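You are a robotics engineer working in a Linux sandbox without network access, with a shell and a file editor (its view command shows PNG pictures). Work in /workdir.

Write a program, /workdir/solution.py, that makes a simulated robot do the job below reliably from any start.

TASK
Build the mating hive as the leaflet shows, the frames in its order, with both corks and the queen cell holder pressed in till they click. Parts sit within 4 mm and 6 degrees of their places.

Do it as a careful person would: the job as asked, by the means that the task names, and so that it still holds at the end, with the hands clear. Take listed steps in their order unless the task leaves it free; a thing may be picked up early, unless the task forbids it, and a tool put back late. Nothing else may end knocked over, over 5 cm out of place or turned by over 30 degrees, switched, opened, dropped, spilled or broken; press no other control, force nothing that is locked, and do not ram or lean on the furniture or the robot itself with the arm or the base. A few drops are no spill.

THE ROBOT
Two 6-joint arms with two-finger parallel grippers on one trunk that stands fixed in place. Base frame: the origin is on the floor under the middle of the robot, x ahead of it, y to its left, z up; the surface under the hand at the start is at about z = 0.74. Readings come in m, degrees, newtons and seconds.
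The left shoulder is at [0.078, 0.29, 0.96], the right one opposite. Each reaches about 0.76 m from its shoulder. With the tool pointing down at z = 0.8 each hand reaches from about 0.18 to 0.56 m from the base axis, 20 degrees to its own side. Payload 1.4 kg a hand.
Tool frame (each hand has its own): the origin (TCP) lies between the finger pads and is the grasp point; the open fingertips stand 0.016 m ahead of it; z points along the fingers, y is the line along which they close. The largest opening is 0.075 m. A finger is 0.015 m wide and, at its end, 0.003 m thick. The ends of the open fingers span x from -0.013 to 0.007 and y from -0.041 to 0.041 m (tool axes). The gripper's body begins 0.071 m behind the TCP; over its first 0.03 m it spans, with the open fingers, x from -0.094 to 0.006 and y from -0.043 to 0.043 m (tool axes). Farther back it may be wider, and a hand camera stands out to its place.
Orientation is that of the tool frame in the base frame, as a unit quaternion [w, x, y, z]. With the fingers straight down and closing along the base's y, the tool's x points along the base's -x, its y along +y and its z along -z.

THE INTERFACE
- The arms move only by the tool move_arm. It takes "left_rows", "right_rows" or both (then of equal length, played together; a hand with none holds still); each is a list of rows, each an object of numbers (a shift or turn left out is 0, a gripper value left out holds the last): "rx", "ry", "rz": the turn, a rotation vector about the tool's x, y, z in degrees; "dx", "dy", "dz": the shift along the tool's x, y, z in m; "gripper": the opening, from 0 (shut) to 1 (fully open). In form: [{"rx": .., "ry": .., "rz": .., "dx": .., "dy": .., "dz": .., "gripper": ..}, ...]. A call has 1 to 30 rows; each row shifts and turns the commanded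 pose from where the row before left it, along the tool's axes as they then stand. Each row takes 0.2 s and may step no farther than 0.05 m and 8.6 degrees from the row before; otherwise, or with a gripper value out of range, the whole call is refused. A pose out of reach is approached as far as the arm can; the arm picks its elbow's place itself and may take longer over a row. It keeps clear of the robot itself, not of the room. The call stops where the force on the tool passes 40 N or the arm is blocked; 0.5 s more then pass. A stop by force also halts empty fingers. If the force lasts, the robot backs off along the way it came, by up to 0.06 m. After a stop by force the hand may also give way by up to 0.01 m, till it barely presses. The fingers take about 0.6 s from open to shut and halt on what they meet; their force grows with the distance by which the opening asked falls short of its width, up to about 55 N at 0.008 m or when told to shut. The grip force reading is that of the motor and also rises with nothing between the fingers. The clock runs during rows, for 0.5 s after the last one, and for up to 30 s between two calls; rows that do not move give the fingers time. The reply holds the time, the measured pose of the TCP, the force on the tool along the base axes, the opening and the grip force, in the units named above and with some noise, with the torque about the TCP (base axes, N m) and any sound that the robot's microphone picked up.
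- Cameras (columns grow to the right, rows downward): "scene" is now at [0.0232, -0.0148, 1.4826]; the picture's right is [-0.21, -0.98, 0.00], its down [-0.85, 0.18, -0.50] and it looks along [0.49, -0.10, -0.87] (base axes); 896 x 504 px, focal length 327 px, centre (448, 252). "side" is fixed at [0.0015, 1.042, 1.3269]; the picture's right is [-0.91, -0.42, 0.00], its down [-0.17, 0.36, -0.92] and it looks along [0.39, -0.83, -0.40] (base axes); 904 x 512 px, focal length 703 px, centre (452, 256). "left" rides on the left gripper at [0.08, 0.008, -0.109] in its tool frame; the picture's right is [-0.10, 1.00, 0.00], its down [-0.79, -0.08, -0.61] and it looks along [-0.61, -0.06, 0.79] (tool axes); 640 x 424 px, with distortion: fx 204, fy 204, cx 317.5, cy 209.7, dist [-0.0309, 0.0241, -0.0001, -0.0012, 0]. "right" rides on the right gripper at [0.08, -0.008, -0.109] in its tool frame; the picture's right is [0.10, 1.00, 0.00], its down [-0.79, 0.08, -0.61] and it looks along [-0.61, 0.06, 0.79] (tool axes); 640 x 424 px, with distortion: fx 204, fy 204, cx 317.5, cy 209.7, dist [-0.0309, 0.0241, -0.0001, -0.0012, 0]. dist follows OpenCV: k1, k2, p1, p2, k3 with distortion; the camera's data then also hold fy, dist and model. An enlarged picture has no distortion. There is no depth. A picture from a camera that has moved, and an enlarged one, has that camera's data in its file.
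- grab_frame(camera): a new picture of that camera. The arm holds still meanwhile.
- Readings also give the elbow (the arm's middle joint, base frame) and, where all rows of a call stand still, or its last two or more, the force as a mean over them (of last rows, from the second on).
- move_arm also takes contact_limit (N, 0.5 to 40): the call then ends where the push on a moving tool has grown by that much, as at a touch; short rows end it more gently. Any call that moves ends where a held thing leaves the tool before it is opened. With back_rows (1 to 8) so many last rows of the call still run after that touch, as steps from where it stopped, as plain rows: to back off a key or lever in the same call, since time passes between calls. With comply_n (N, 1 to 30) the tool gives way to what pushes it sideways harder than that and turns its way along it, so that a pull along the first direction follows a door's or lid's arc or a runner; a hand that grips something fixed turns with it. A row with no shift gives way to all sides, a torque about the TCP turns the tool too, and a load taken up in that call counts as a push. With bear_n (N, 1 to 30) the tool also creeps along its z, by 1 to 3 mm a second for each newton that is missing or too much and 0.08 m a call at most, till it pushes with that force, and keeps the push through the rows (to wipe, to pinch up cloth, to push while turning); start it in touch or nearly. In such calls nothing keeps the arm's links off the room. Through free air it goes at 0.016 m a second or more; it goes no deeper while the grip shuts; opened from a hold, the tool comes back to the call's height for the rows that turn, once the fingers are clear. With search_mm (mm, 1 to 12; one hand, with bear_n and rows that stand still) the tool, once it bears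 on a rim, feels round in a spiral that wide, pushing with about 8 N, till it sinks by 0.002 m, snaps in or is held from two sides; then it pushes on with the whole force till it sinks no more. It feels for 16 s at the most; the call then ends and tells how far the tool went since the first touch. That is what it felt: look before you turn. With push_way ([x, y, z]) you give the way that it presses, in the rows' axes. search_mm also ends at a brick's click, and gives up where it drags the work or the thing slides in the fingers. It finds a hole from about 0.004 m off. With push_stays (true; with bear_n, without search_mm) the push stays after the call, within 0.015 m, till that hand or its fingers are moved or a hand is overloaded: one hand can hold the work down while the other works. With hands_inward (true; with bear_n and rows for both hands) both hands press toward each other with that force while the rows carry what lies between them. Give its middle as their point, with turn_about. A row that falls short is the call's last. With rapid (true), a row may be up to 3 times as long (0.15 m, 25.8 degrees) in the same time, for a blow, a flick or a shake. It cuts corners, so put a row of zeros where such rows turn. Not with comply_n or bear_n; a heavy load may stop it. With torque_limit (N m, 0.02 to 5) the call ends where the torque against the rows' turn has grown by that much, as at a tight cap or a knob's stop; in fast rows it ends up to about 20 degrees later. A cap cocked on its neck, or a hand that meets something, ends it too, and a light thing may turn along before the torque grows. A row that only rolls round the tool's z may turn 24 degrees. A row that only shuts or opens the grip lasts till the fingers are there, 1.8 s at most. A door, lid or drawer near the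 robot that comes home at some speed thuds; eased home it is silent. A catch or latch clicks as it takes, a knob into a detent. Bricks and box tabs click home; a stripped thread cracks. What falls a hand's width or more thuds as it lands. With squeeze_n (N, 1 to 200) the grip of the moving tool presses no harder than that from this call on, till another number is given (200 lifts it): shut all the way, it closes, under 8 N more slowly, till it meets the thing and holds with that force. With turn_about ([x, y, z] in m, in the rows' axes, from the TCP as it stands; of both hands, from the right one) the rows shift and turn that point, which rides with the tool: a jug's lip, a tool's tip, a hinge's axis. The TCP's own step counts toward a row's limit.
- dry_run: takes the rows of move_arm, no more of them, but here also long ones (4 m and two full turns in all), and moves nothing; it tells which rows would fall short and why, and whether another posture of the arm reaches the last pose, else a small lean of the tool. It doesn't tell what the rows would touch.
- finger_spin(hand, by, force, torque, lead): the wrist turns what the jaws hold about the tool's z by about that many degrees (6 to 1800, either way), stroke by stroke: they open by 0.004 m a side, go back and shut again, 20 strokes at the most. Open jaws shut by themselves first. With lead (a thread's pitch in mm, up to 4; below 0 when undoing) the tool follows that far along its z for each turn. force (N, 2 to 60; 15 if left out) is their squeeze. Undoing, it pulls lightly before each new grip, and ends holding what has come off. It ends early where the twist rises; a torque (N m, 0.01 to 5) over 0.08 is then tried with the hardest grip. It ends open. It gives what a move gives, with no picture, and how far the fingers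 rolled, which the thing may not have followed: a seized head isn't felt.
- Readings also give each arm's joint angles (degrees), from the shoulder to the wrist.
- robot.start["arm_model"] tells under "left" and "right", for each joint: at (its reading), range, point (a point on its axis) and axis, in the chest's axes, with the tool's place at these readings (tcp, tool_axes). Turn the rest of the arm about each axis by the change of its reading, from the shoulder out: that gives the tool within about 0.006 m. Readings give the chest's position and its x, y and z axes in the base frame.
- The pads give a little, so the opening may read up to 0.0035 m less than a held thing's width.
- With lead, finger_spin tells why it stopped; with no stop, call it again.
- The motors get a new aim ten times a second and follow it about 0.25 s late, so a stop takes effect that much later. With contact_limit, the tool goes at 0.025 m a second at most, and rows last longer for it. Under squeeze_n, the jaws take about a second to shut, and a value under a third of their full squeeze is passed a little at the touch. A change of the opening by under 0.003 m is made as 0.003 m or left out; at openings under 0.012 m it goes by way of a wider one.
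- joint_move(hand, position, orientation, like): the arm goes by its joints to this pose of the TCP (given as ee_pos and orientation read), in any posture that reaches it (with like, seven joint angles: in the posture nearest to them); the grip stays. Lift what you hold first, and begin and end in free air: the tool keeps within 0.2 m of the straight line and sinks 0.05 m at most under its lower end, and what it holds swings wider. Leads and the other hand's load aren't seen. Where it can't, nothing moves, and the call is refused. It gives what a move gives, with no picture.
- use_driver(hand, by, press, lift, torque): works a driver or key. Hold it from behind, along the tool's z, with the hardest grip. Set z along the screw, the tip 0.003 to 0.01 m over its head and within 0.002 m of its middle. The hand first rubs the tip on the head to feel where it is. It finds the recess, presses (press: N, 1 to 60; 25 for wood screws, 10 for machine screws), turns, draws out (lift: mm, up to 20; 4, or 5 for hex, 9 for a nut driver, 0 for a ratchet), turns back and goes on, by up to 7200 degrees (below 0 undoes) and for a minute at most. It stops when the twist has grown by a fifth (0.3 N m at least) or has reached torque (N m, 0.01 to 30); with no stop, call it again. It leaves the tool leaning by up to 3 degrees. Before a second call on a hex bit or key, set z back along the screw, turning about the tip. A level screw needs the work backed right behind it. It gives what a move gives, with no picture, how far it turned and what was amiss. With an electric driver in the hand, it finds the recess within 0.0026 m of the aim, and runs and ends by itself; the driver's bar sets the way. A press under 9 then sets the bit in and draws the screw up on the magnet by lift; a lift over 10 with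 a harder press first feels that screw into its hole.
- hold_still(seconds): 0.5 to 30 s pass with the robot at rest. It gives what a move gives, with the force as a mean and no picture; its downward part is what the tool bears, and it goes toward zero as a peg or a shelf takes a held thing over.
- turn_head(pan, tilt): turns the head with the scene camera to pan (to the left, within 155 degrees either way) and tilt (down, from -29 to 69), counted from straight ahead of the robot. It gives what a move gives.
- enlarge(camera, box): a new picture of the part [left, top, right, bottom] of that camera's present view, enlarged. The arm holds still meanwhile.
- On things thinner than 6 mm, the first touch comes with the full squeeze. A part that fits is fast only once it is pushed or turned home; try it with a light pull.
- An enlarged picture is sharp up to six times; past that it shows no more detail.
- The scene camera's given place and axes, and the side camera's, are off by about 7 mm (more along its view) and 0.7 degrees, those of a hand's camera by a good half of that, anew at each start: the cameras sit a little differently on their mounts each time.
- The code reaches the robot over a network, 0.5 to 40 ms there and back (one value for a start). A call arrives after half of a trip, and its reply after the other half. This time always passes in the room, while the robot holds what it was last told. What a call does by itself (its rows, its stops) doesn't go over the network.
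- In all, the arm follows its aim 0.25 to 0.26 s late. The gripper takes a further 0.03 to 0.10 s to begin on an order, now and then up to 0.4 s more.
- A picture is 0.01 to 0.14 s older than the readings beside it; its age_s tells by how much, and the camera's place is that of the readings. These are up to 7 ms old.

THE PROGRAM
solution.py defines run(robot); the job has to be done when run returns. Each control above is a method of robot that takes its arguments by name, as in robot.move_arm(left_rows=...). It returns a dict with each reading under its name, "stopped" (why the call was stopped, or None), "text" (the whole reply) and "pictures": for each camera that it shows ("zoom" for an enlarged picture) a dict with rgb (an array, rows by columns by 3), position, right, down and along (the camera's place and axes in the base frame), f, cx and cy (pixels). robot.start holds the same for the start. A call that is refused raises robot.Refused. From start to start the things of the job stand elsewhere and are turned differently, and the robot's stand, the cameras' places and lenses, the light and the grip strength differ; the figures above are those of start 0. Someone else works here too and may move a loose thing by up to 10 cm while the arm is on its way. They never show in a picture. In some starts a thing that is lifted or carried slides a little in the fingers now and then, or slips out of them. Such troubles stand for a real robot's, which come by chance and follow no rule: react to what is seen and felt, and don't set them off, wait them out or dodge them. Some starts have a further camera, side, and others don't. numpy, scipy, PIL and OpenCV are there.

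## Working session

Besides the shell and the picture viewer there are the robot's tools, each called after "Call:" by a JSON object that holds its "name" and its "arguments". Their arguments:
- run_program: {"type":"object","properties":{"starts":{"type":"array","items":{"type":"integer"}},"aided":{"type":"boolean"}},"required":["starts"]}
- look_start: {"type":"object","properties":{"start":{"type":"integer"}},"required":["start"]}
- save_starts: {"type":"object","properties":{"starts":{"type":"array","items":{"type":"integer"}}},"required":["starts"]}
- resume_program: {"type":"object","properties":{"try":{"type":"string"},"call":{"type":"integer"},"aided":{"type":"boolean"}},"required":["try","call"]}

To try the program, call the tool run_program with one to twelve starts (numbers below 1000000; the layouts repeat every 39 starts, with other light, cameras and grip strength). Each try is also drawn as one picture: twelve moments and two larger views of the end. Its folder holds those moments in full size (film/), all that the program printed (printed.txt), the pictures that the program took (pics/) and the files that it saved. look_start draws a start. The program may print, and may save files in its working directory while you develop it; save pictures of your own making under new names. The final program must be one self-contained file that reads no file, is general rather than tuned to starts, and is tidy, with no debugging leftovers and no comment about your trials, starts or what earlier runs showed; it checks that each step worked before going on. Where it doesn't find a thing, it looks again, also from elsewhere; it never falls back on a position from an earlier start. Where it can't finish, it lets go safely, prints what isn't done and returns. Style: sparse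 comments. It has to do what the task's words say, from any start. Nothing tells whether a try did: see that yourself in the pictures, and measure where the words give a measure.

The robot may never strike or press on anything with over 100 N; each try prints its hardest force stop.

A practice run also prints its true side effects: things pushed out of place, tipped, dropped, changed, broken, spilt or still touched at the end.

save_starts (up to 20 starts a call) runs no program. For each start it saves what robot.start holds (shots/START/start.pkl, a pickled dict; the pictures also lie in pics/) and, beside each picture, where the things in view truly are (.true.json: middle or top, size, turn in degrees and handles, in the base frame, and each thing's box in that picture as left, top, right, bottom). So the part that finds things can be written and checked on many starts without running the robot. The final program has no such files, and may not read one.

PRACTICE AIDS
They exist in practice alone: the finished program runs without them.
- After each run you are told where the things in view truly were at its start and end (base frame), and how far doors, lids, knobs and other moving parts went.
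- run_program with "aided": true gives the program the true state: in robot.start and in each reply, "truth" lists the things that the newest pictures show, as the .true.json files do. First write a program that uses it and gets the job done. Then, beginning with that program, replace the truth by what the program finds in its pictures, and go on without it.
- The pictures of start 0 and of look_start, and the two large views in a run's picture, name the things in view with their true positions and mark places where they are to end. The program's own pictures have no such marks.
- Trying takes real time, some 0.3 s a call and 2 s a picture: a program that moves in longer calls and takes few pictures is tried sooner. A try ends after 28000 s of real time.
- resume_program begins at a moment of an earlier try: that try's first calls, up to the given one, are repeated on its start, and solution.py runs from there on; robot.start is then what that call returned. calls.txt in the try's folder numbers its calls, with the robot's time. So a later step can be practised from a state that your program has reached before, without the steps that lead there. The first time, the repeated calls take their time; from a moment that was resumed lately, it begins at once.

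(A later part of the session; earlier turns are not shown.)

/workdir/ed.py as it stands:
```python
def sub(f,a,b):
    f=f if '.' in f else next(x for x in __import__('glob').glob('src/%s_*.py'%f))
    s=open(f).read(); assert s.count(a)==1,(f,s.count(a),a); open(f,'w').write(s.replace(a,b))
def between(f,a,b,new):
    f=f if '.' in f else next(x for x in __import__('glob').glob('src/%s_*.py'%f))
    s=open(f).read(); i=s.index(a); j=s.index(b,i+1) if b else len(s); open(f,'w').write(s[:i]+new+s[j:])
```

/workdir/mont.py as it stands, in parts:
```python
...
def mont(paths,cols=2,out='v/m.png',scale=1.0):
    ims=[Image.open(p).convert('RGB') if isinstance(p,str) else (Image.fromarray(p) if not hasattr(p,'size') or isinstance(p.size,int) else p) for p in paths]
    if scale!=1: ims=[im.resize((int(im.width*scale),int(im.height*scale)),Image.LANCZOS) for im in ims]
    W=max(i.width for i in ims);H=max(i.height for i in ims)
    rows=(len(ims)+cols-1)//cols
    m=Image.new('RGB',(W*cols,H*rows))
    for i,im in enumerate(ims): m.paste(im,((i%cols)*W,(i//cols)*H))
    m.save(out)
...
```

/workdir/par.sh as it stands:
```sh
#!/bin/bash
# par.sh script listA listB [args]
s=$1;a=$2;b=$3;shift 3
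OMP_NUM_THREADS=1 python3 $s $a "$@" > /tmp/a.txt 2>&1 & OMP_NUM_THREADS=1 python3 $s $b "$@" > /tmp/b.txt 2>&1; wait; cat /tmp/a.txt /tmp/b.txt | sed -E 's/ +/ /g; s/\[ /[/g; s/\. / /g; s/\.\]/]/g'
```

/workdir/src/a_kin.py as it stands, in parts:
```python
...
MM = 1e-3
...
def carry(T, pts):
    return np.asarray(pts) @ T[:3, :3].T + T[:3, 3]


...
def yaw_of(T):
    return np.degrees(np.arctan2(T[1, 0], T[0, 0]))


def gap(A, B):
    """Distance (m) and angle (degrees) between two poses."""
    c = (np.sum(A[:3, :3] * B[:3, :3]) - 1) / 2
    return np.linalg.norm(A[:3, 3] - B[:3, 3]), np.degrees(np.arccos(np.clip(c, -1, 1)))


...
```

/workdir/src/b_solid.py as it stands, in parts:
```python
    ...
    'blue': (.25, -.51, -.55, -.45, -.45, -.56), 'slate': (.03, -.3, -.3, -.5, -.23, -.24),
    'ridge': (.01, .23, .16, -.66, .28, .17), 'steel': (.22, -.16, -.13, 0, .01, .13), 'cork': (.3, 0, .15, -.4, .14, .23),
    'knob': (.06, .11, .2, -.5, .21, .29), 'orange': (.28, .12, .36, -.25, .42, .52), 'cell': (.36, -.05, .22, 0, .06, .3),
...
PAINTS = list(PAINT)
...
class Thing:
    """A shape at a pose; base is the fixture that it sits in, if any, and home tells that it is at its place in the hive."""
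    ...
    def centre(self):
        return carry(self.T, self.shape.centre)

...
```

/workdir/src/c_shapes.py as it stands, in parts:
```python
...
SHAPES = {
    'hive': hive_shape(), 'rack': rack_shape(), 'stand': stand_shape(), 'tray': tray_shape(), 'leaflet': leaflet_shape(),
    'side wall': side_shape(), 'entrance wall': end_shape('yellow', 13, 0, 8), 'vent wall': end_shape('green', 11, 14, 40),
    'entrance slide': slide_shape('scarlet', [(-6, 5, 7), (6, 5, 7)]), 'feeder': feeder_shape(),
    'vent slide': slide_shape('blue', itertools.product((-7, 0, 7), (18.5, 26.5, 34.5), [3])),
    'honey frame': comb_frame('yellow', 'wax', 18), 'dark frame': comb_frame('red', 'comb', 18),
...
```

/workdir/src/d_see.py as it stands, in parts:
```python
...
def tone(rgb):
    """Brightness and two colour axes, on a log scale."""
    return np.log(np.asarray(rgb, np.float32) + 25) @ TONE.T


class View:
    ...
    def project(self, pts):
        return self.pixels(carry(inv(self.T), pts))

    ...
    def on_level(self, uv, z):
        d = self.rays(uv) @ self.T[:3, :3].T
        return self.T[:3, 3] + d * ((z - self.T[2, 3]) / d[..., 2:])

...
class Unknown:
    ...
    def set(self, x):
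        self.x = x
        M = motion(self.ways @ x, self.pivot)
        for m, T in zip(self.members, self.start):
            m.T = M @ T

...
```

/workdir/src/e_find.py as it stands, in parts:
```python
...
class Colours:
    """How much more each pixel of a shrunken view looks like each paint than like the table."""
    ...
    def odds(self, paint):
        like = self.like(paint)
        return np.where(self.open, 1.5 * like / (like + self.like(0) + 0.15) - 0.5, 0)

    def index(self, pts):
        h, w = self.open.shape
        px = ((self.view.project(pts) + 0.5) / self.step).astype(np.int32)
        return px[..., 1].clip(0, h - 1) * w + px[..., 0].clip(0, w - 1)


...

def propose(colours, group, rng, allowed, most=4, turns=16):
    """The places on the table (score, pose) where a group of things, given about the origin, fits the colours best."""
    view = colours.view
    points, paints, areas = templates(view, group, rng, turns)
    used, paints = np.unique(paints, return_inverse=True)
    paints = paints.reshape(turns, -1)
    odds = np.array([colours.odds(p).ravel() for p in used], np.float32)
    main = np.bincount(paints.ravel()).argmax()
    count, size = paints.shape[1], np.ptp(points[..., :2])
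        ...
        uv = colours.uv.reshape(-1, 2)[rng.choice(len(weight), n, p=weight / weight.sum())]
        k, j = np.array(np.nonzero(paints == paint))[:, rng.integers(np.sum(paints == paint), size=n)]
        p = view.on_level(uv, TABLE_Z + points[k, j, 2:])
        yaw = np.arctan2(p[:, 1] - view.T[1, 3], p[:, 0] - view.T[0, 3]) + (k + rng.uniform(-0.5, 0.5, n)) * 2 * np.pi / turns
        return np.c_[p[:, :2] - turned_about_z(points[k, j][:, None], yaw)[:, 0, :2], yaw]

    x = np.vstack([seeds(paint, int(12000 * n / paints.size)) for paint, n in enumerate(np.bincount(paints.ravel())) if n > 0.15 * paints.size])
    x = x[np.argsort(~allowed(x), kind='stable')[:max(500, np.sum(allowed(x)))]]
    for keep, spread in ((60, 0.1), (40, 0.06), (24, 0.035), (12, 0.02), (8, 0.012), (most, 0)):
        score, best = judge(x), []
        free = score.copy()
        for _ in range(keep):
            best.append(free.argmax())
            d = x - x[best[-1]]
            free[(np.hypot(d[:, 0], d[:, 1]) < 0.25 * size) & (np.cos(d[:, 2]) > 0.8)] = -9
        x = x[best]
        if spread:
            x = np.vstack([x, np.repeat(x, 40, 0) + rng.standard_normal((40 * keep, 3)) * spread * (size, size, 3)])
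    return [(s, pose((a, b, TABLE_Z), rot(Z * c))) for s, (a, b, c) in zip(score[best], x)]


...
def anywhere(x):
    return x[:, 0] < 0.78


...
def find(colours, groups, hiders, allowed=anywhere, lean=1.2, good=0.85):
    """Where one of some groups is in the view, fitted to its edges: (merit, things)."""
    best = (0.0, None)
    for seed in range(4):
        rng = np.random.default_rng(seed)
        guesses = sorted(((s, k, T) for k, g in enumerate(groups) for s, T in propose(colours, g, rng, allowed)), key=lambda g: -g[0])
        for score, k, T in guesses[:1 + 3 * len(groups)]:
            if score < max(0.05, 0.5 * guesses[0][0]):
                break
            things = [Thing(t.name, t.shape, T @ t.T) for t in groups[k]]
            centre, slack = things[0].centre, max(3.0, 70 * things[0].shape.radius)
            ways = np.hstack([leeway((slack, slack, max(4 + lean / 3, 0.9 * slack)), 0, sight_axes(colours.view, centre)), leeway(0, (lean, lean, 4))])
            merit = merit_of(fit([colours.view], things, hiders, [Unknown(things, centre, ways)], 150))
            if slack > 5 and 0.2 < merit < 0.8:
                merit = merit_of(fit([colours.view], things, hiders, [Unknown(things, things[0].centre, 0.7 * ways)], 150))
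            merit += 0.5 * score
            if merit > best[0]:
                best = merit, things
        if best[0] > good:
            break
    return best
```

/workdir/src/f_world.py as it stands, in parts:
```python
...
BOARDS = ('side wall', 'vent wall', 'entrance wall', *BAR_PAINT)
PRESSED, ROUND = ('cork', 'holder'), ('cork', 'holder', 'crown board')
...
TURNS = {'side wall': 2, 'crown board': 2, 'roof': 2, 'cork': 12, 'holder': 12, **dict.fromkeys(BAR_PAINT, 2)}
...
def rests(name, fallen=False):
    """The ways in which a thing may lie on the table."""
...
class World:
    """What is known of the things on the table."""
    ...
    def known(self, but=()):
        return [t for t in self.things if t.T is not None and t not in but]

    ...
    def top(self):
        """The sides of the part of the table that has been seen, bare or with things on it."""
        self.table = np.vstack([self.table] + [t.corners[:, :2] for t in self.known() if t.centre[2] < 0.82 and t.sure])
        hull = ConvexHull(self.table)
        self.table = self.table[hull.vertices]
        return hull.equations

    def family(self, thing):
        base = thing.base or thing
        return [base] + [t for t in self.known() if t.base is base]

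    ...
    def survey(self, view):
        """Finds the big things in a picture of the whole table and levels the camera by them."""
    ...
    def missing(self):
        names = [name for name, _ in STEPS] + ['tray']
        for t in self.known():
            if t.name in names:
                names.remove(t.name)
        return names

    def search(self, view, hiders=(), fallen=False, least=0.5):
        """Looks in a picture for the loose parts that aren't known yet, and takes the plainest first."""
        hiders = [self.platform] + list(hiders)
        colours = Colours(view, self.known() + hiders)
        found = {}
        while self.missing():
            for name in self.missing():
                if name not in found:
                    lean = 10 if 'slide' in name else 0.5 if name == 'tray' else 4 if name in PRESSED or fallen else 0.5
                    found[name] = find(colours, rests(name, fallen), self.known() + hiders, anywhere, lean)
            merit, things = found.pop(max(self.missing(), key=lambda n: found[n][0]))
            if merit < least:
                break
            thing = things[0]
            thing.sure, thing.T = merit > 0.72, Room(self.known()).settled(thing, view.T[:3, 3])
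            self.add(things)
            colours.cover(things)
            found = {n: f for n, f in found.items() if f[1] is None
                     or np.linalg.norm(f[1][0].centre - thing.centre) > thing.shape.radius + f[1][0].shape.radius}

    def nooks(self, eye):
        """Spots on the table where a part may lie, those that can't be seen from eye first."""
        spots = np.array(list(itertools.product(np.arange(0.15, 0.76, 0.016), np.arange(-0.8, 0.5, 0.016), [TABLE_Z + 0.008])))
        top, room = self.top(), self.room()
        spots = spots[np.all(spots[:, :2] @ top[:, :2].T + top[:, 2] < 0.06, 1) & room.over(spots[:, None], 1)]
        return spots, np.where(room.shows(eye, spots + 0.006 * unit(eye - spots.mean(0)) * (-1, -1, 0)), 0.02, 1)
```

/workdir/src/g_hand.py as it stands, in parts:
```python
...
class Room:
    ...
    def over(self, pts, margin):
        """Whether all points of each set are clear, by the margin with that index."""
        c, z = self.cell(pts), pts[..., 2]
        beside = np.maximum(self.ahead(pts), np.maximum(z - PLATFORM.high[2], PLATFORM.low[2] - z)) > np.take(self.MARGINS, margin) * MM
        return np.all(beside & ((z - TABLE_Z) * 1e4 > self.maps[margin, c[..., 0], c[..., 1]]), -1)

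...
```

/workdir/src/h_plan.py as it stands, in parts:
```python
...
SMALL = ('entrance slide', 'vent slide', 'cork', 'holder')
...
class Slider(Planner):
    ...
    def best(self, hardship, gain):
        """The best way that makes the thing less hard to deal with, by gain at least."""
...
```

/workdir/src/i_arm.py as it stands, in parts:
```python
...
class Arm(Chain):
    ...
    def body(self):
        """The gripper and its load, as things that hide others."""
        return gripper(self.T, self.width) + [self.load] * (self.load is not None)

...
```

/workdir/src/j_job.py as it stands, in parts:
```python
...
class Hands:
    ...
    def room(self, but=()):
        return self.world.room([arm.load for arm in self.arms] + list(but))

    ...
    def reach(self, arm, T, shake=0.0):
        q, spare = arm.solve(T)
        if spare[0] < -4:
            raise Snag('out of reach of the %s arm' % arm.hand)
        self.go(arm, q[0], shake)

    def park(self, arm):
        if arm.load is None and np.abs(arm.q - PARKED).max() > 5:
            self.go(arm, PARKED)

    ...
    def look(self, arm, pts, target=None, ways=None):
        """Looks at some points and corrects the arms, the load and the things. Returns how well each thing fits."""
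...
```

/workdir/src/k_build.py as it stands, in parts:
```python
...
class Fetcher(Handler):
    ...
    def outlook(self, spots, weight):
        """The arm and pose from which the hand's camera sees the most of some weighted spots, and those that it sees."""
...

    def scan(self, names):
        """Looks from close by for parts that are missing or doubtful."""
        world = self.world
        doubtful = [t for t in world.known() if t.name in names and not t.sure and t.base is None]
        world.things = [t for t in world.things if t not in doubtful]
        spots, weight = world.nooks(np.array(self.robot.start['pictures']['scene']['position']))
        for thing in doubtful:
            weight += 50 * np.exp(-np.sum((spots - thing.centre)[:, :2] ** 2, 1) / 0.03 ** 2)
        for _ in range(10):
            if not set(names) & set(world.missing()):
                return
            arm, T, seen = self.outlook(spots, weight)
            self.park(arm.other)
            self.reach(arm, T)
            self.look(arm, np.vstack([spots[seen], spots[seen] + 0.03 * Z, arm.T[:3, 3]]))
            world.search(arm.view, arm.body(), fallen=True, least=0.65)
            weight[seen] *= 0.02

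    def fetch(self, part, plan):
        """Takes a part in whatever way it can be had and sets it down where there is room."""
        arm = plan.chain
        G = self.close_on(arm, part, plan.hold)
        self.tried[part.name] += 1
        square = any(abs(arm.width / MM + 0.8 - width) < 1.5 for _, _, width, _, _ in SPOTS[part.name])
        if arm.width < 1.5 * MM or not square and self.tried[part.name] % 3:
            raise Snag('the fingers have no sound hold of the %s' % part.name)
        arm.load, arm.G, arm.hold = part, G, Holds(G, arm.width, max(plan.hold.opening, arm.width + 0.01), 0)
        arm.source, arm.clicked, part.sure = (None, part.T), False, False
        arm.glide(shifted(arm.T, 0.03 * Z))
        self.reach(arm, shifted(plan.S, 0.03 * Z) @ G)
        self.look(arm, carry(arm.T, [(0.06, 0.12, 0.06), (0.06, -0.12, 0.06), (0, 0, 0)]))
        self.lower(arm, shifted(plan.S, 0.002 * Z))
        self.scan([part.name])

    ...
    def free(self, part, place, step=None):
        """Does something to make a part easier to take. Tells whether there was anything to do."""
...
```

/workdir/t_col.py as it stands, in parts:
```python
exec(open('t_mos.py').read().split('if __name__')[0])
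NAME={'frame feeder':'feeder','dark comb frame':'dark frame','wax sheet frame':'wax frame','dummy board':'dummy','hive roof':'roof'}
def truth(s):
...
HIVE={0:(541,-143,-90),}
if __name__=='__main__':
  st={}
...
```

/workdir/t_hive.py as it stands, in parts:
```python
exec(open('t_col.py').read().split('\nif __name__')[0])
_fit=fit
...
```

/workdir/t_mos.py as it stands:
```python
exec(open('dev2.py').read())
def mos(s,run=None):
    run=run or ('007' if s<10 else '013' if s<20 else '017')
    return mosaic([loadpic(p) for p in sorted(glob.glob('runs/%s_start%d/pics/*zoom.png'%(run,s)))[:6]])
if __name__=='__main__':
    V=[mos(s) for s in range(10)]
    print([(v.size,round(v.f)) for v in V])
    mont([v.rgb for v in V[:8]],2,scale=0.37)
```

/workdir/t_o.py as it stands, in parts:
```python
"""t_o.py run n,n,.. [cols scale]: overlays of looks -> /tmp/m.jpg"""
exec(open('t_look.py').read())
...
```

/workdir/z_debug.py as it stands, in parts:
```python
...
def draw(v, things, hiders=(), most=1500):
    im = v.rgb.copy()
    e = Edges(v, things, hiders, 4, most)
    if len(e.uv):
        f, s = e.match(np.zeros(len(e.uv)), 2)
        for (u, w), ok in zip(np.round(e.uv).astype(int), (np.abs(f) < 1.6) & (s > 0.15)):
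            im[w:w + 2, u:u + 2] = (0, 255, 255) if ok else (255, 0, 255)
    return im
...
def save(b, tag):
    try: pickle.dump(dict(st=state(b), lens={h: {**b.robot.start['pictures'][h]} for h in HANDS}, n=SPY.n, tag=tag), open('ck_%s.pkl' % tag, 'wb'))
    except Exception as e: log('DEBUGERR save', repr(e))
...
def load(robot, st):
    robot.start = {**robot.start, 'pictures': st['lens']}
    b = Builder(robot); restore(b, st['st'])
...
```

```bash
cd /workdir && cat > t_cork0.py <<'E'
exec(open('t_col.py').read().split('\nif __name__')[0])
os.makedirs('ck',exist_ok=True)
for s in map(int,sys.argv[1].split(',')):
    v=mos(s);w=World();w.survey(v);w.search(v);w.top()
    pickle.dump(dict(things=[(t.name,t.T,t.base and t.base.name,t.sure) for t in w.things],T=v.T,table=w.table,plat=w.platform.T),open('ck/%d.pkl'%s,'wb'))
E
time ./par.sh t_cork0.py 0,1,2,3,4,5,6,7,8,9,10,11,12,13,14,15 16,17,18,19,20,21,22,23,24,25,26,27,28,29,30,31
cat > t_cork.py <<'E'
exec(open('t_col.py').read().split('\nif __name__')[0])
def CW(s):
    d=pickle.load(open('ck/%d.pkl'%s,'rb'));v=mos(s);v.T=d['T'];w=World()
    w.things=[Thing(n,SHAPES[n],T) for n,T,b,sure in d['things']]
    for t,(n,T,b,sure) in zip(w.things,d['things']): t.base=w[b] if b else None; t.sure=sure
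    w.table=d['table'];w.platform.T=d['plat'];return w,v
def cropat(v,p,r=32):
    u,w=v.project(np.array(p)[None])[0].astype(int); im=np.pad(v.rgb,((r,r),(r,r),(0,0)))
    return cv2.resize(im[w:w+2*r,u:u+2*r],(128,128),interpolation=cv2.INTER_CUBIC)
if __name__=='__main__':
    ims=[]
    for s in range(32):
        w,v=CW(s); c=[t for t in w.things if t.name=='cork']
        for k in range(2):
            im=cropat(v,c[k].centre) if k<len(c) else np.zeros((128,128,3),np.uint8)
            cv2.putText(im,'%d%s'%(s,'' if k>=len(c) or c[k].sure else '?'),(2,14),0,0.5,(0,255,255),1); ims.append(im)
    mont(ims,12,'/tmp/m.jpg')
E
python3 t_cork.py
```

```text
real	4m55.379s
user	8m12.663s
sys	0m30.141s
```

View /tmp/m.jpg

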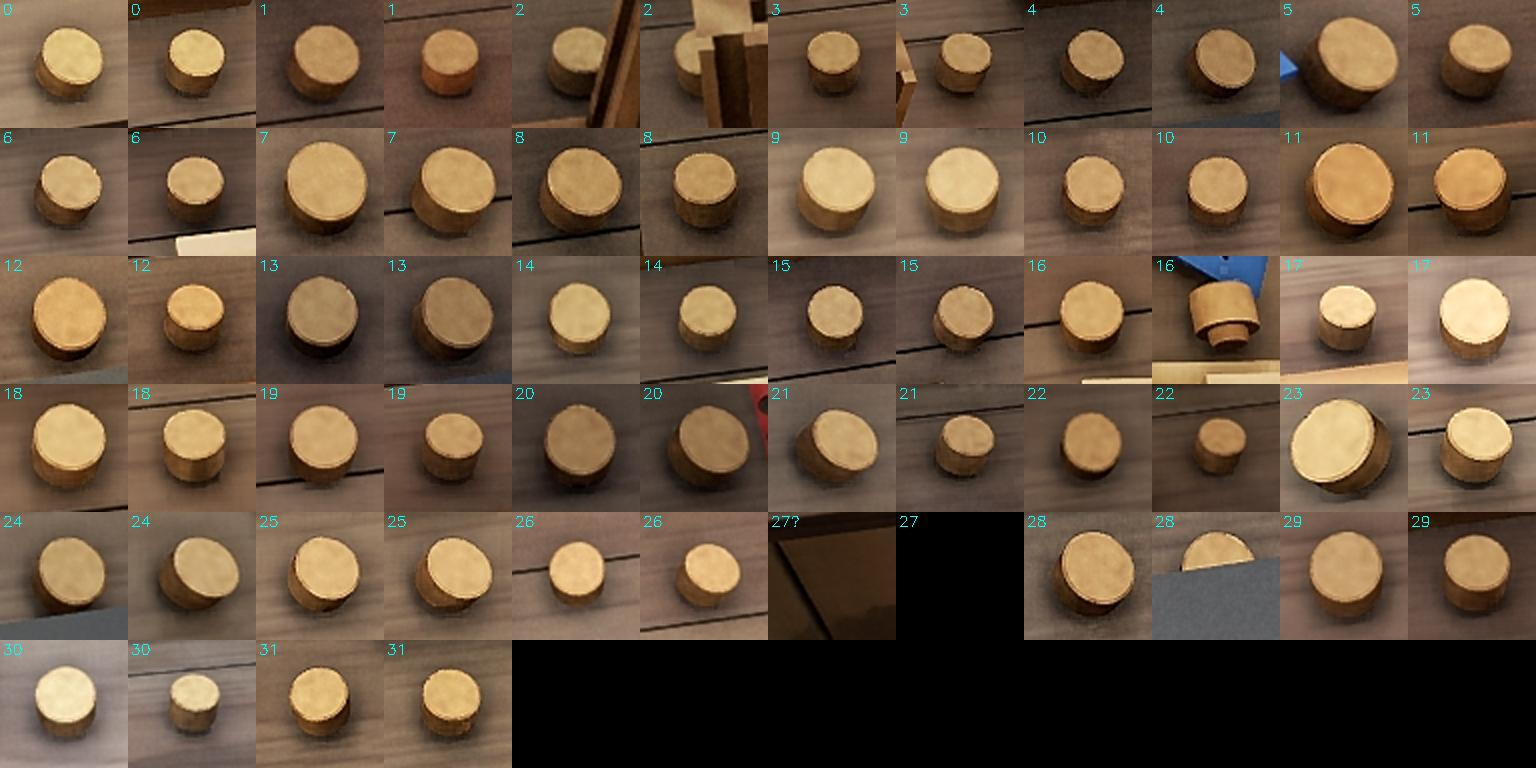

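```bash
cd /workdir && cat > t_c1.py <<'E'
exec(open('t_cork.py').read().split("if __name__")[0])
w,v=CW(27); w.things=[t for t in w.things if t.name!='cork']
c=Colours(v,w.known()+[w.platform]); print(c.step,c.tone.shape,v.f)
for uv in [(823*2640/1600,236*2640/1600),(922*2640/1600,227*2640/1600)]:
    p=v.on_level(np.array([uv]),0.7608)[0]; i=c.index(p[None])[0]; T=c.tone.reshape(-1,3)
    print(p,T[i],'table',T[i-12],T[i+12], c.odds(PAINTS.index('cork')).ravel()[i])
for k,g in enumerate(rests('cork')):
    print([(round(s,2),(T[:2,3]*1e3).round()) for s,T in propose(c,g,np.random.default_rng(0),anywhere)])
Image.fromarray(np.hstack([(c.tone[...,0]*160+128).clip(0,255),(c.odds(PAINTS.index('cork'))*170+85).clip(0,255)]).astype(np.uint8)).save('/tmp/m.jpg')
E
python3 t_c1.py
```

```text
Traceback (most recent call last):
  File "/workdir/t_c1.py", line 1, in <module>
    exec(open('t_cork.py').read().split("if __name__")[0])
    ~~~~^^^^^^^^^^^^^^^^^^^^^^^^^^^^^^^^^^^^^^^^^^^^^^^^^^
  File "<string>", line 1
    exec(open('t_col.py').read().split('\n
                                       ^
SyntaxError: unterminated string literal (detected at line 1)
```

View /tmp/m.jpg

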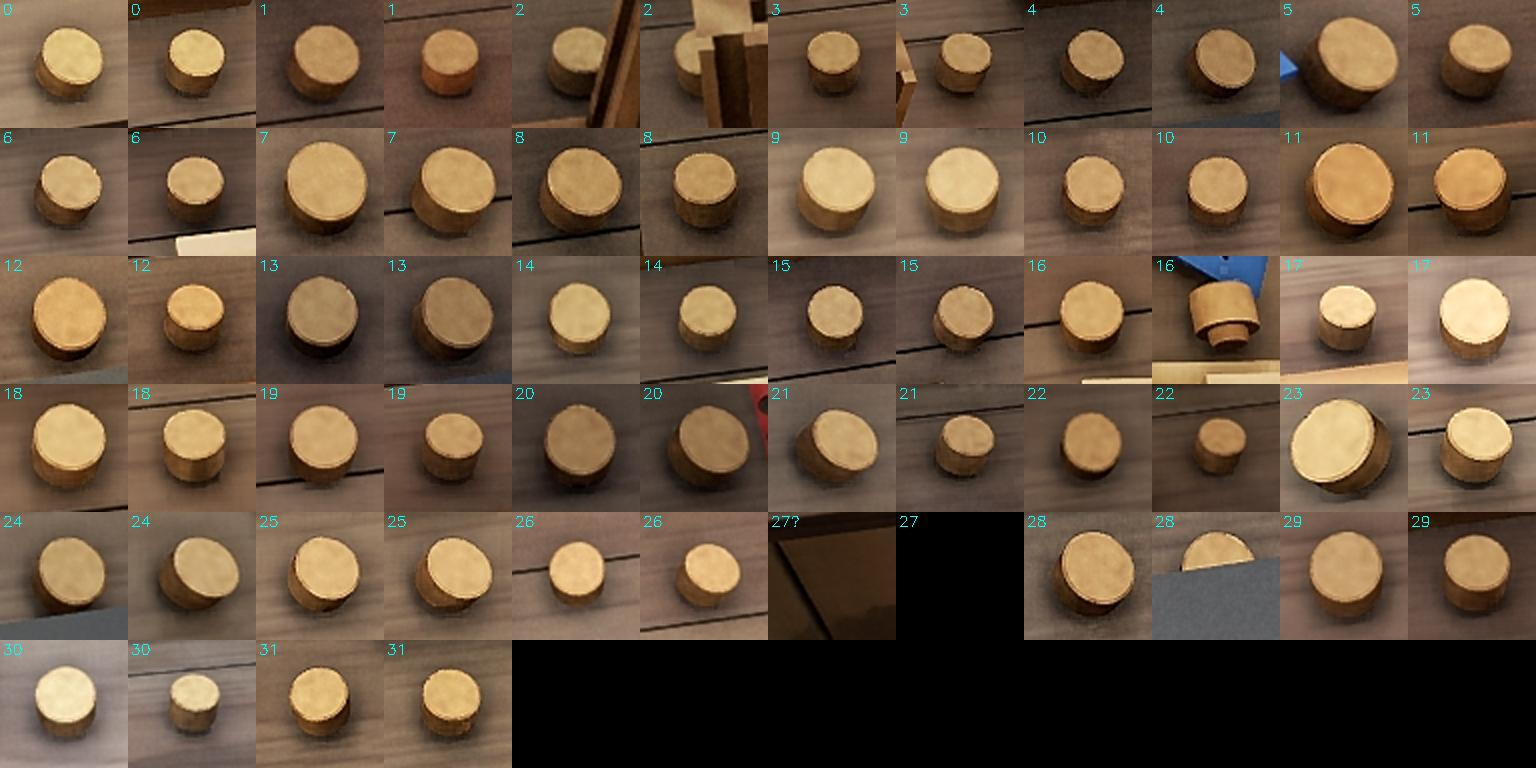

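```bash
cd /workdir && sed -i '1s/.*/exec(open("t_cork.py").read().rsplit("if __name__",1)[0])/' t_c1.py && python3 t_c1.py
```

```text
2 (495, 1320, 3) 1101.2
[ 0.59 -0.12  0.76] [0.28 0.11 0.23] table [-0.02  0.01  0.02] [-0.1   0.04  0.01] 0.41256326
[ 0.58 -0.26  0.76] [0.26 0.12 0.23] table [-0.07  0.   -0.  ] [-0.2   0.12  0.15] 0.40944868
[(np.float64(0.54), array([ 182., -653.])), (np.float64(0.52), array([ 179., -652.])), (np.float64(0.52), array([ 180., -652.])), (np.float64(0.51), array([ 173., -572.]))]
[(np.float64(0.53), array([ 188., -656.])), (np.float64(0.52), array([ 172., -572.])), (np.float64(0.51), array([ 185., -650.])), (np.float64(0.5), array([ 184., -653.]))]
```

```bash
cd /workdir && cat > t_c2.py <<'E'
exec(open("t_cork.py").read().rsplit("if __name__",1)[0])
for s in map(int,sys.argv[1].split(',')):
    w,v=CW(s); small=[t for t in w.things if t.name in SMALL or t.name=='tray' or t.name in BOARDS and t.base is None]
    w2=World();w2.survey(mos(s));top=w2.top()
    c=Colours(v,[t for t in w.known() if t not in small]+[w.platform]);T=c.tone.reshape(-1,3)
    o=max((np.max(top[:,:2]@t.centre[:2]+top[:,2]),t.name) for t in small)
    print(s,'out %.0f %s'%(o[0]*1e3,o[1]),'table',(w2.table.min(0)*1e3).round(),(w2.table.max(0)*1e3).round(),*[np.median(T[c.index(carry(t.T,[(x*MM,y*MM,0.0208) for x in(-4,0,4) for y in(-4,0,4)]))],0) for t in small if t.name=='cork' and t.T[2,2]>0.9])
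E
./par.sh t_c2.py 0,1,2,3,4,5,6,7,8,9,10,11,12,13,14,15 16,17,18,19,20,21,22,23,24,25,26,27,28,29,30,31
```

```text
0 out -2 cork table [290 -740] [775 475] [0.32 -0.04 0.12] [0.3 -0.03 0.14]
1 out 20 holder table [173 -740] [704 435] [0.31 0 0.16] [0.3 0.03 0.18]
2 out -5 holder table [245 -740] [804 475] [0.3 0.01 0.18] [-0.15 0.16 0.26]
3 out 7 holder table [198 -740] [775 475] [0.28 0.01 0.17] [0.29 0.01 0.15]
4 out -19 cork table [183 -740] [779 365] [0.35 0.05 0.2 ] [0.32 0.06 0.2 ]
5 out -9 cork table [240 -884] [819 335] [0.31 -0.01 0.16] [0.3 0.01 0.18]
6 out -25 cork table [325 -740] [775 425] [0.36 -0.02 0.14] [0.33 -0 0.16]
7 out -13 cork table [240 -740] [775 475] [0.33 -0.01 0.15] [0.31 0 0.17]
8 out -20 entrance slide table [181 -740] [775 475] [0.34 0.02 0.17] [0.33 0.03 0.18]
9 out -0 vent slide table [355 -740] [811 430] [0.31 -0.03 0.08] [0.33 -0.04 0.08]
10 out -24 cork table [279 -740] [775 420] [0.39 -0.01 0.14] [0.37 -0 0.15]
11 out 7 holder table [200 -740] [775 475] [0.33 0.03 0.19] [0.34 0.03 0.19]
12 out -1 vent slide table [190 -740] [775 475] [0.29 -0 0.17] [0.31 -0.01 0.17]
13 out -8 cork table [193 -751] [775 385] [0.36 0.02 0.18] [0.28 0.06 0.2 ]
14 out -20 holder table [225 -752] [775 410] [0.39 -0.01 0.14] [0.36 0.01 0.16]
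15 out -25 holder table [185 -740] [775 475] [0.35 0 0.15] [0.31 0.02 0.18]
16 out 25 feeder table [190 -740] [775 475] [0.33 -0.03 0.12] [0.28 -0 0.16]
17 out 10 holder table [290 -740] [775 435] [0.28 -0.04 0.08] [0.31 -0.07 0.04]
18 out 14 holder table [190 -740] [775 475] [0.3 -0.03 0.09] [0.26 -0.02 0.13]
19 out -7 entrance slide table [180 -797] [775 370] [0.34 -0.01 0.14] [0.28 0.01 0.17]
20 out -17 cork table [240 -740] [787 425] [0.4 0.07 0.21] [0.38 0.07 0.21]
21 out 22 holder table [190 -815] [775 325] [0.33 0.03 0.19] [0.27 0.05 0.21]
22 out -15 cork table [205 -790] [775 370] [0.32 0.05 0.2 ] [0.29 0.06 0.21]
23 out 17 entrance slide table [240 -740] [775 391] [0.29 -0.03 0.1 ] [0.3 -0.03 0.09]
24 out -8 cork table [190 -745] [775 415] [0.28 0.02 0.17] [0.31 0.01 0.15]
25 out -15 cork table [235 -802] [775 385] [0.3 -0.02 0.12] [0.3 -0.02 0.12]
26 out 11 entrance slide table [195 -740] [775 425] [0.31 -0.01 0.12] [0.3 -0 0.14]
27 out 48 cork table [230 -740] [775 465] [-0.24 0.09 0.18]
28 out 24 cork table [184 -740] [775 385] [0.29 0.03 0.19] [-0.02 -0.14 -0.18]
29 out -2 cork table [295 -740] [855 475] [0.4 -0.02 0.13] [0.36 -0 0.16]
30 out -2 feeder table [309 -721] [689 314] [0.51 -0.07 0.04] [0.46 -0.05 0.09]
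31 out -20 cork table [345 -740] [775 475] [0.42 -0.04 0.12] [0.4 -0.03 0.14]
```

```bash
cd /workdir && python3 - <<'E'
from ed import *
sub('e','''            d = x - x[best[-1]]
            free[(np.hypot(d[:, 0], d[:, 1]) < 0.25 * size) & (np.cos(d[:, 2]) > 0.8)] = -9
''','''            d = x - x[best[-1]]
            free -= (np.hypot(d[:, 0], d[:, 1]) < 0.3 * size) * np.where(np.cos(d[:, 2]) > 0.8, 9, 0.1)
''')
sub('e','(12, 0.02), (8, 0.012), (most, 0))','(16, 0.02), (12, 0.012), (most, 0))')
sub('e','def propose(colours, group, rng, allowed, most=4, turns=16):','def propose(colours, group, rng, allowed, most, turns=16):')
sub('e','''    for seed in range(4):
        rng = np.random.default_rng(seed)
        guesses = sorted(((s, k, T) for k, g in enumerate(groups) for s, T in propose(colours, g, rng, allowed)), key=lambda g: -g[0])
        for score, k, T in guesses[:1 + 3 * len(groups)]:
            if score < max(0.05, 0.5 * guesses[0][0]):
''','''    for most in (4, 5, 7, 10):
        rng = np.random.default_rng(most)
        guesses = sorted(((s, k, T) for k, g in enumerate(groups) for s, T in propose(colours, g, rng, allowed, most)), key=lambda g: -g[0])
        for score, k, T in guesses[:1 + (most - 1) * min(len(groups), 3)]:
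            if score < max(0.05, 0.5 * guesses[0][0]):
''')
sub('b',"'cork': (.3, 0, .15, -.4, .14, .23)","'cork': (.32, .02, .16, -.4, .14, .23)")
sub('f','''    def family(self, thing):''','''    def on_top(self):
        """A test of whether places are on the table, or as good as."""
        top = self.top()
        return lambda x: anywhere(x) & np.all(x[:, :2] @ top[:, :2].T + top[:, 2] < 0.05, 1)

    def family(self, thing):''')
sub('f',"self.known() + hiders, anywhere, lean)","self.known() + hiders, self.on_top(), lean)")
sub('f','''        top, room = self.top(), self.room()
        spots = spots[np.all(spots[:, :2] @ top[:, :2].T + top[:, 2] < 0.06, 1) & room.over(spots[:, None], 1)]
''','''        room = self.room([t for t in self.known() if not t.sure])
        spots = spots[self.on_top()(spots) & room.over(spots[:, None], 1)]
''')
between('k','    def scan(self, names):','    def fetch(','''    def scan(self, names):
        """Looks from close by for parts that are missing or doubtful. A doubtful find counts once a second look agrees with it."""
        world, hints = self.world, []
        spots, weight = world.nooks(np.array(self.robot.start['pictures']['scene']['position']))
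        for _ in range(12):
            for thing in world.known():
                if thing.name in names and not thing.sure and thing.base is None and not any(gap(T, thing.T)[0] < 0.02 for T in hints):
                    weight += 50 * np.exp(-np.sum((spots - thing.centre)[:, :2] ** 2, 1) / 0.03 ** 2)
                    world.things.remove(thing)
                    hints.append(thing.T)
            if not set(names) & set(world.missing()):
                return
            arm, T, seen = self.outlook(spots, weight)
            self.park(arm.other)
            self.reach(arm, T)
            self.look(arm, np.vstack([spots[seen], spots[seen] + 0.03 * Z, arm.T[:3, 3]]))
            world.search(arm.view, arm.body(), fallen=True, least=0.65)
            weight[seen] *= 0.02

''')
E
sed -i 's/not any(gap(T, thing.T)\[0\] < 0.02 for T in hints)/not any(np.linalg.norm(thing.centre - p) < 0.02 for p in hints)/; s/hints.append(thing.T)/hints.append(thing.centre)/' src/k_build.py
cat > t_c3.py <<'E'
exec(open("t_cork.py").read().rsplit("if __name__",1)[0])
for s in map(int,sys.argv[1].split(',')):
    old,_=CW(s); v=mos(s); t0=time.time(); w=World(); w.survey(v); t1=time.time(); w.search(v)
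    new=[(t.name,(t.centre*1e3).round(),t.T[2,:3].round(1),bool(t.sure)) for t in w.things if not any(o.name==t.name and np.linalg.norm(o.centre-t.centre)<0.004 and (gap(o.T,t.T)[1]<12 or t.name in TURNS) and o.sure==t.sure for o in old.things)]
    print(s,'%.0f+%.0fs'%(t1-t0,time.time()-t1),w.missing(),old.missing(),new,flush=True)
E
time ./par.sh t_c3.py 0,1,2,3,4,5,6,7,8,9,10,11,12,13,14,15 27,16,17,18,19,20,21,22,23,24,25,26,28,29,30,31 | sed 's/array//g'
```

```text
0 5+7s [] [] []
1 5+9s [] [] [('entrance slide', ([208., -87., 756]), ([0 , 1 , -0.2]), True)]
2 3+10s [] [] []
3 5+9s [] [] [('rack', ([274., 196., 782]), ([-0., 0., 1]), True)]
4 6+11s [] [] [('rack', ([263., 85., 782]), ([-0., -0., 1]), True)]
5 4+11s ['feeder'] ['feeder'] [('leaflet', ([724., -272., 876]), ([0., 0., 1]), True), ('rack', ([349., 78., 782]), ([0., -0., 1]), True)]
6 5+17s [] [] [('roof', ([615., -563., 776]), ([-0., 0., 1]), True), ('crown board', ([404., -559., 754]), ([0., -0., 1]), True), ('cork', ([350., -282., 751]), ([0., 0., 1]), True), ('holder', ([696., -219., 750]), ([1 , -0 , 0.1]), True), ('entrance slide', ([382., -382., 746]), ([-0 , 0.9, 0.4]), True)]
7 4+9s [] [] [('leaflet', ([748., -188., 876]), ([-0., 0., 1]), True), ('vent slide', ([642., -143., 750]), ([0 , 0.9, 0.4]), True)]
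8 4+11s ['feeder', 'cork'] [] [('leaflet', ([663., -213., 876]), ([0., 0., 1]), True), ('vent slide', ([556., -158., 759]), ([-0 , 0.9, -0.3]), True)]
9 6+7s [] [] [('leaflet', ([837., -77., 876]), ([0., -0., 1]), True)]
10 5+6s [] [] [('rack', ([358., 136., 782]), ([-0., 0., 1]), True)]
11 4+8s ['feeder'] ['feeder'] [('rack', ([303., 235., 782]), ([0., 0., 1]), True)]
12 5+10s ['feeder'] ['feeder'] [('rack', ([302., 194., 782]), ([0., 0., 1]), True)]
13 3+9s [] [] [('leaflet', ([710., -307., 876]), ([-0., -0., 1]), True)]
14 4+8s [] [] [('rack', ([309., 107., 782]), ([0., -0., 1]), True)]
15 4+8s [] [] [('rack', ([267., 267., 782]), ([-0., 0., 1]), True)]
27 5+7s [] ['cork'] [('leaflet', ([723., -178., 876]), ([0., -0., 1]), True), ('vent slide', ([244., -162., 750]), ([-0.5, 0.9, 0.1]), True), ('cork', ([584., -259., 750]), ([-0., -0., 1]), True), ('cork', ([586., -119., 751]), ([-0., -0., 1]), True)]
16 4+24s ['feeder'] [] [('rack', ([285., 167., 782]), ([0., 0., 1]), True)]
17 4+7s [] ['feeder'] [('rack', ([389., 129., 782]), ([0., 0., 1]), True), ('feeder', ([402., 323., 780]), ([-0., -0., 1]), True)]
18 5+11s [] [] [('roof', ([500., -494., 776]), ([0., -0., 1]), True), ('crown board', ([312., -463., 754]), ([-0., -0., 1]), True), ('holder', ([178., -115., 750]), ([1 , -0 , 0.2]), False)]
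19 4+8s ['feeder'] ['feeder'] []
20 4+15s ['holder'] ['holder'] [('rack', ([316., 119., 782]), ([0., -0., 1]), True)]
21 4+10s [] [] [('holder', ([183., 20., 750]), ([1 , 0 , 0.2]), False)]
22 5+18s [] [] []
23 5+10s [] [] [('rack', ([349., 227., 782]), ([0., -0., 1]), True)]
24 4+10s ['holder'] ['holder'] [('rack', ([265., 109., 782]), ([-0., -0., 1]), True)]
25 4+9s [] [] []
26 4+11s [] [] []
28 4+21s ['holder'] ['holder'] [('rack', ([278., 105., 782]), ([0., 0., 1]), True), ('entrance slide', ([295., -196., 750]), ([0 , 0.9, 0.5]), True)]
29 4+8s [] [] [('vent slide', ([306., -228., 745]), ([-0 , 0.9, 0.4]), True)]
30 6+17s [] [] [('vent slide', ([418., -162., 750]), ([0.4, 0.9, -0.2]), False)]
31 4+6s [] [] [('leaflet', ([835., -155., 876]), ([-0., 0., 1]), True), ('rack', ([437., 269., 782]), ([-0., 0., 1]), True)]
real	4m29.020s
user	7m42.093s
sys	0m25.717s
```

```bash
cd /workdir && python3 - <<'E'
import json,glob
for s in range(32):
    seen=None
    for f in glob.glob('shots/%d/pics/*.true.json'%s):
        for e in json.load(open(f))['things']:
            if ('frame' in e['name'] or 'dummy' in e['name']) and e['centre'][2]<0.79: seen=e
    if seen: print(s,seen['name'],seen['centre'],seen['yaw'],seen['tilt'],end=' | ')
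E
cat > t_c4.py <<'E'
exec(open("t_cork.py").read().rsplit("if __name__",1)[0])
ims=[]
for s in map(int,sys.argv[1].split(',')):
    v=mos(s); w=World(); w.survey(v); top=w.table.copy(); w.search(v)
    cv2.polylines(v.rgb,[v.project(np.c_[top,np.full(len(top),.74)]).astype(np.int32)],True,(255,255,0),4)
    ims.append(cv2.resize(draw(v,w.known(),most=500),(1200,450),interpolation=cv2.INTER_AREA))
mont(ims,1,'/tmp/m.jpg')
E
python3 t_c4.py 8,16,12
```

```text
1 frame feeder [0.286, 0.299, 0.78] -80.0 0 | 5 frame feeder [0.243, -0.043, 0.78] -9.0 0 | 8 frame feeder [0.243, -0.007, 0.78] -89.0 0 | 10 frame feeder [0.527, 0.286, 0.78] 84.0 0 | 11 frame feeder [0.191, 0.212, 0.78] 2.0 0 | 12 frame feeder [0.576, 0.243, 0.78] 0.0 0 | 14 frame feeder [0.287, 0.307, 0.78] -83.0 0 | 15 frame feeder [0.243, 0.046, 0.78] -97.0 0 | 16 frame feeder [0.239, 0.383, 0.78] -33.0 0 | 17 frame feeder [0.406, 0.315, 0.78] 118.0 0 | 18 frame feeder [0.34, 0.369, 0.78] 91.0 0 | 19 frame feeder [0.198, -0.067, 0.78] 0.0 0 | 24 frame feeder [0.313, 0.306, 0.78] 95.0 0 | 28 frame feeder [0.341, -0.178, 0.78] -177.0 0 | 30 frame feeder [0.309, -0.18, 0.78] -167.0 0 | 
```

View /tmp/m.jpg

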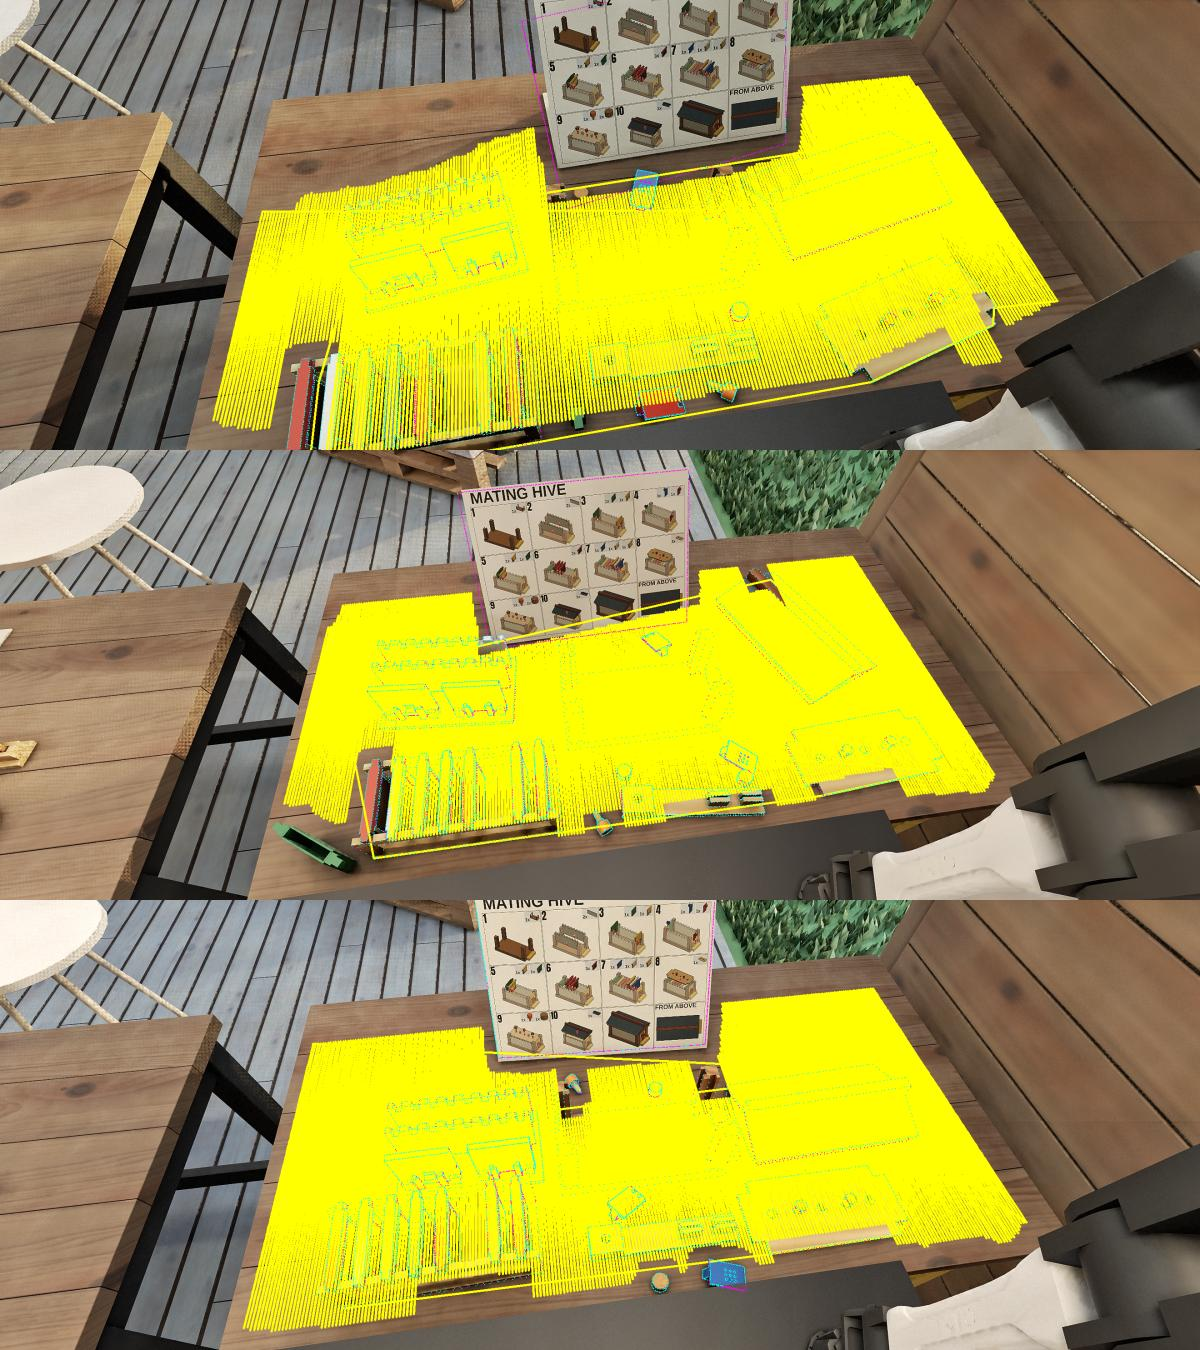

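```bash
cd /workdir && python3 - <<'E'
from ed import *
sub('f',"self.known() + hiders, self.on_top(), lean)","self.known() + hiders, self.on_top() if name in PRESSED else anywhere, lean)")
sub('f',"+ top[:, 2] < 0.05, 1)","+ top[:, 2] < 0.06, 1)")
E
cat > t_c5.py <<'E'
exec(open("t_cork.py").read().rsplit("if __name__",1)[0])
ims=[]
F={5:(.243,-.043),8:(.243,-.007),11:(.191,.212),12:(.576,.243),19:(.198,-.067),17:(.406,.315)}
for s,p in F.items():
    w,v=CW(s); hid=[t for t in w.known() if t.name!='feeder']+[w.platform]
    c=Colours(v,hid); m,th=find(c,rests('feeder'),hid,anywhere,0.5)
    print(s,round(m,2),th and (th[0].centre*1e3).round(),th and yaw_of(th[0].T),[(round(sc,2),(T[:2,3]*1e3).round().tolist(),round(yaw_of(T))) for sc,T in propose(c,rests('feeder')[0],np.random.default_rng(0),anywhere,4)])
    v.rgb=draw(v,th,hid,most=400) if th else v.rgb
    u,x=v.project(np.array([[*p,0.78]]))[0].astype(int); r=130; im=np.pad(v.rgb,((r,r),(r,r),(0,0)))[x:x+2*r,u:u+2*r]
    ims.append(cv2.resize(im,(400,400)))
mont(ims,3,'/tmp/m.jpg')
E
python3 t_c5.py | sed 's/np.float64//g'
```

```text
5 0.34 [264. -20. 778.] -98.23266476577706 [((0.16), [309.0, 2.0], -11), ((0.09), [148.0, -494.0], 107), ((0.04), [257.0, -65.0], 85), ((0.01), [487.0, -407.0], -176)]
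8 0.93 [242.  -5. 778.] -178.12058427679304 [((0.11), [244.0, -5.0], 2), ((0.05), [127.0, -480.0], 121), ((0.03), [350.0, -10.0], -11), ((0.03), [147.0, 20.0], -26)]
11 0.31 [ 154. -522.  782.] 90.2071972676538 [((0.23), [132.0, -521.0], 111), ((0.14), [143.0, -602.0], 111), ((0.12), [232.0, 205.0], -128), ((0.19), [132.0, -522.0], -72)]
12 0.35 [ 126. -529.  786.] -80.05800916718962 [((0.16), [133.0, -523.0], 94), ((0.12), [327.0, -389.0], -73), ((0.09), [341.0, 126.0], 91), ((0.08), [332.0, -498.0], 116)]
19 0.3 [251. -33. 781.] 176.58721600793385 [((0.14), [250.0, -36.0], 168), ((0.1), [238.0, -151.0], 143), ((0.06), [112.0, -520.0], 98), ((0.05), [140.0, -15.0], -12)]
17 0.89 [404. 324. 777.] -150.80845426362038 [((0.23), [158.0, -499.0], -26), ((0.1), [205.0, -602.0], -37), ((0.17), [172.0, -521.0], 108), ((0.05), [408.0, 326.0], -153)]
```

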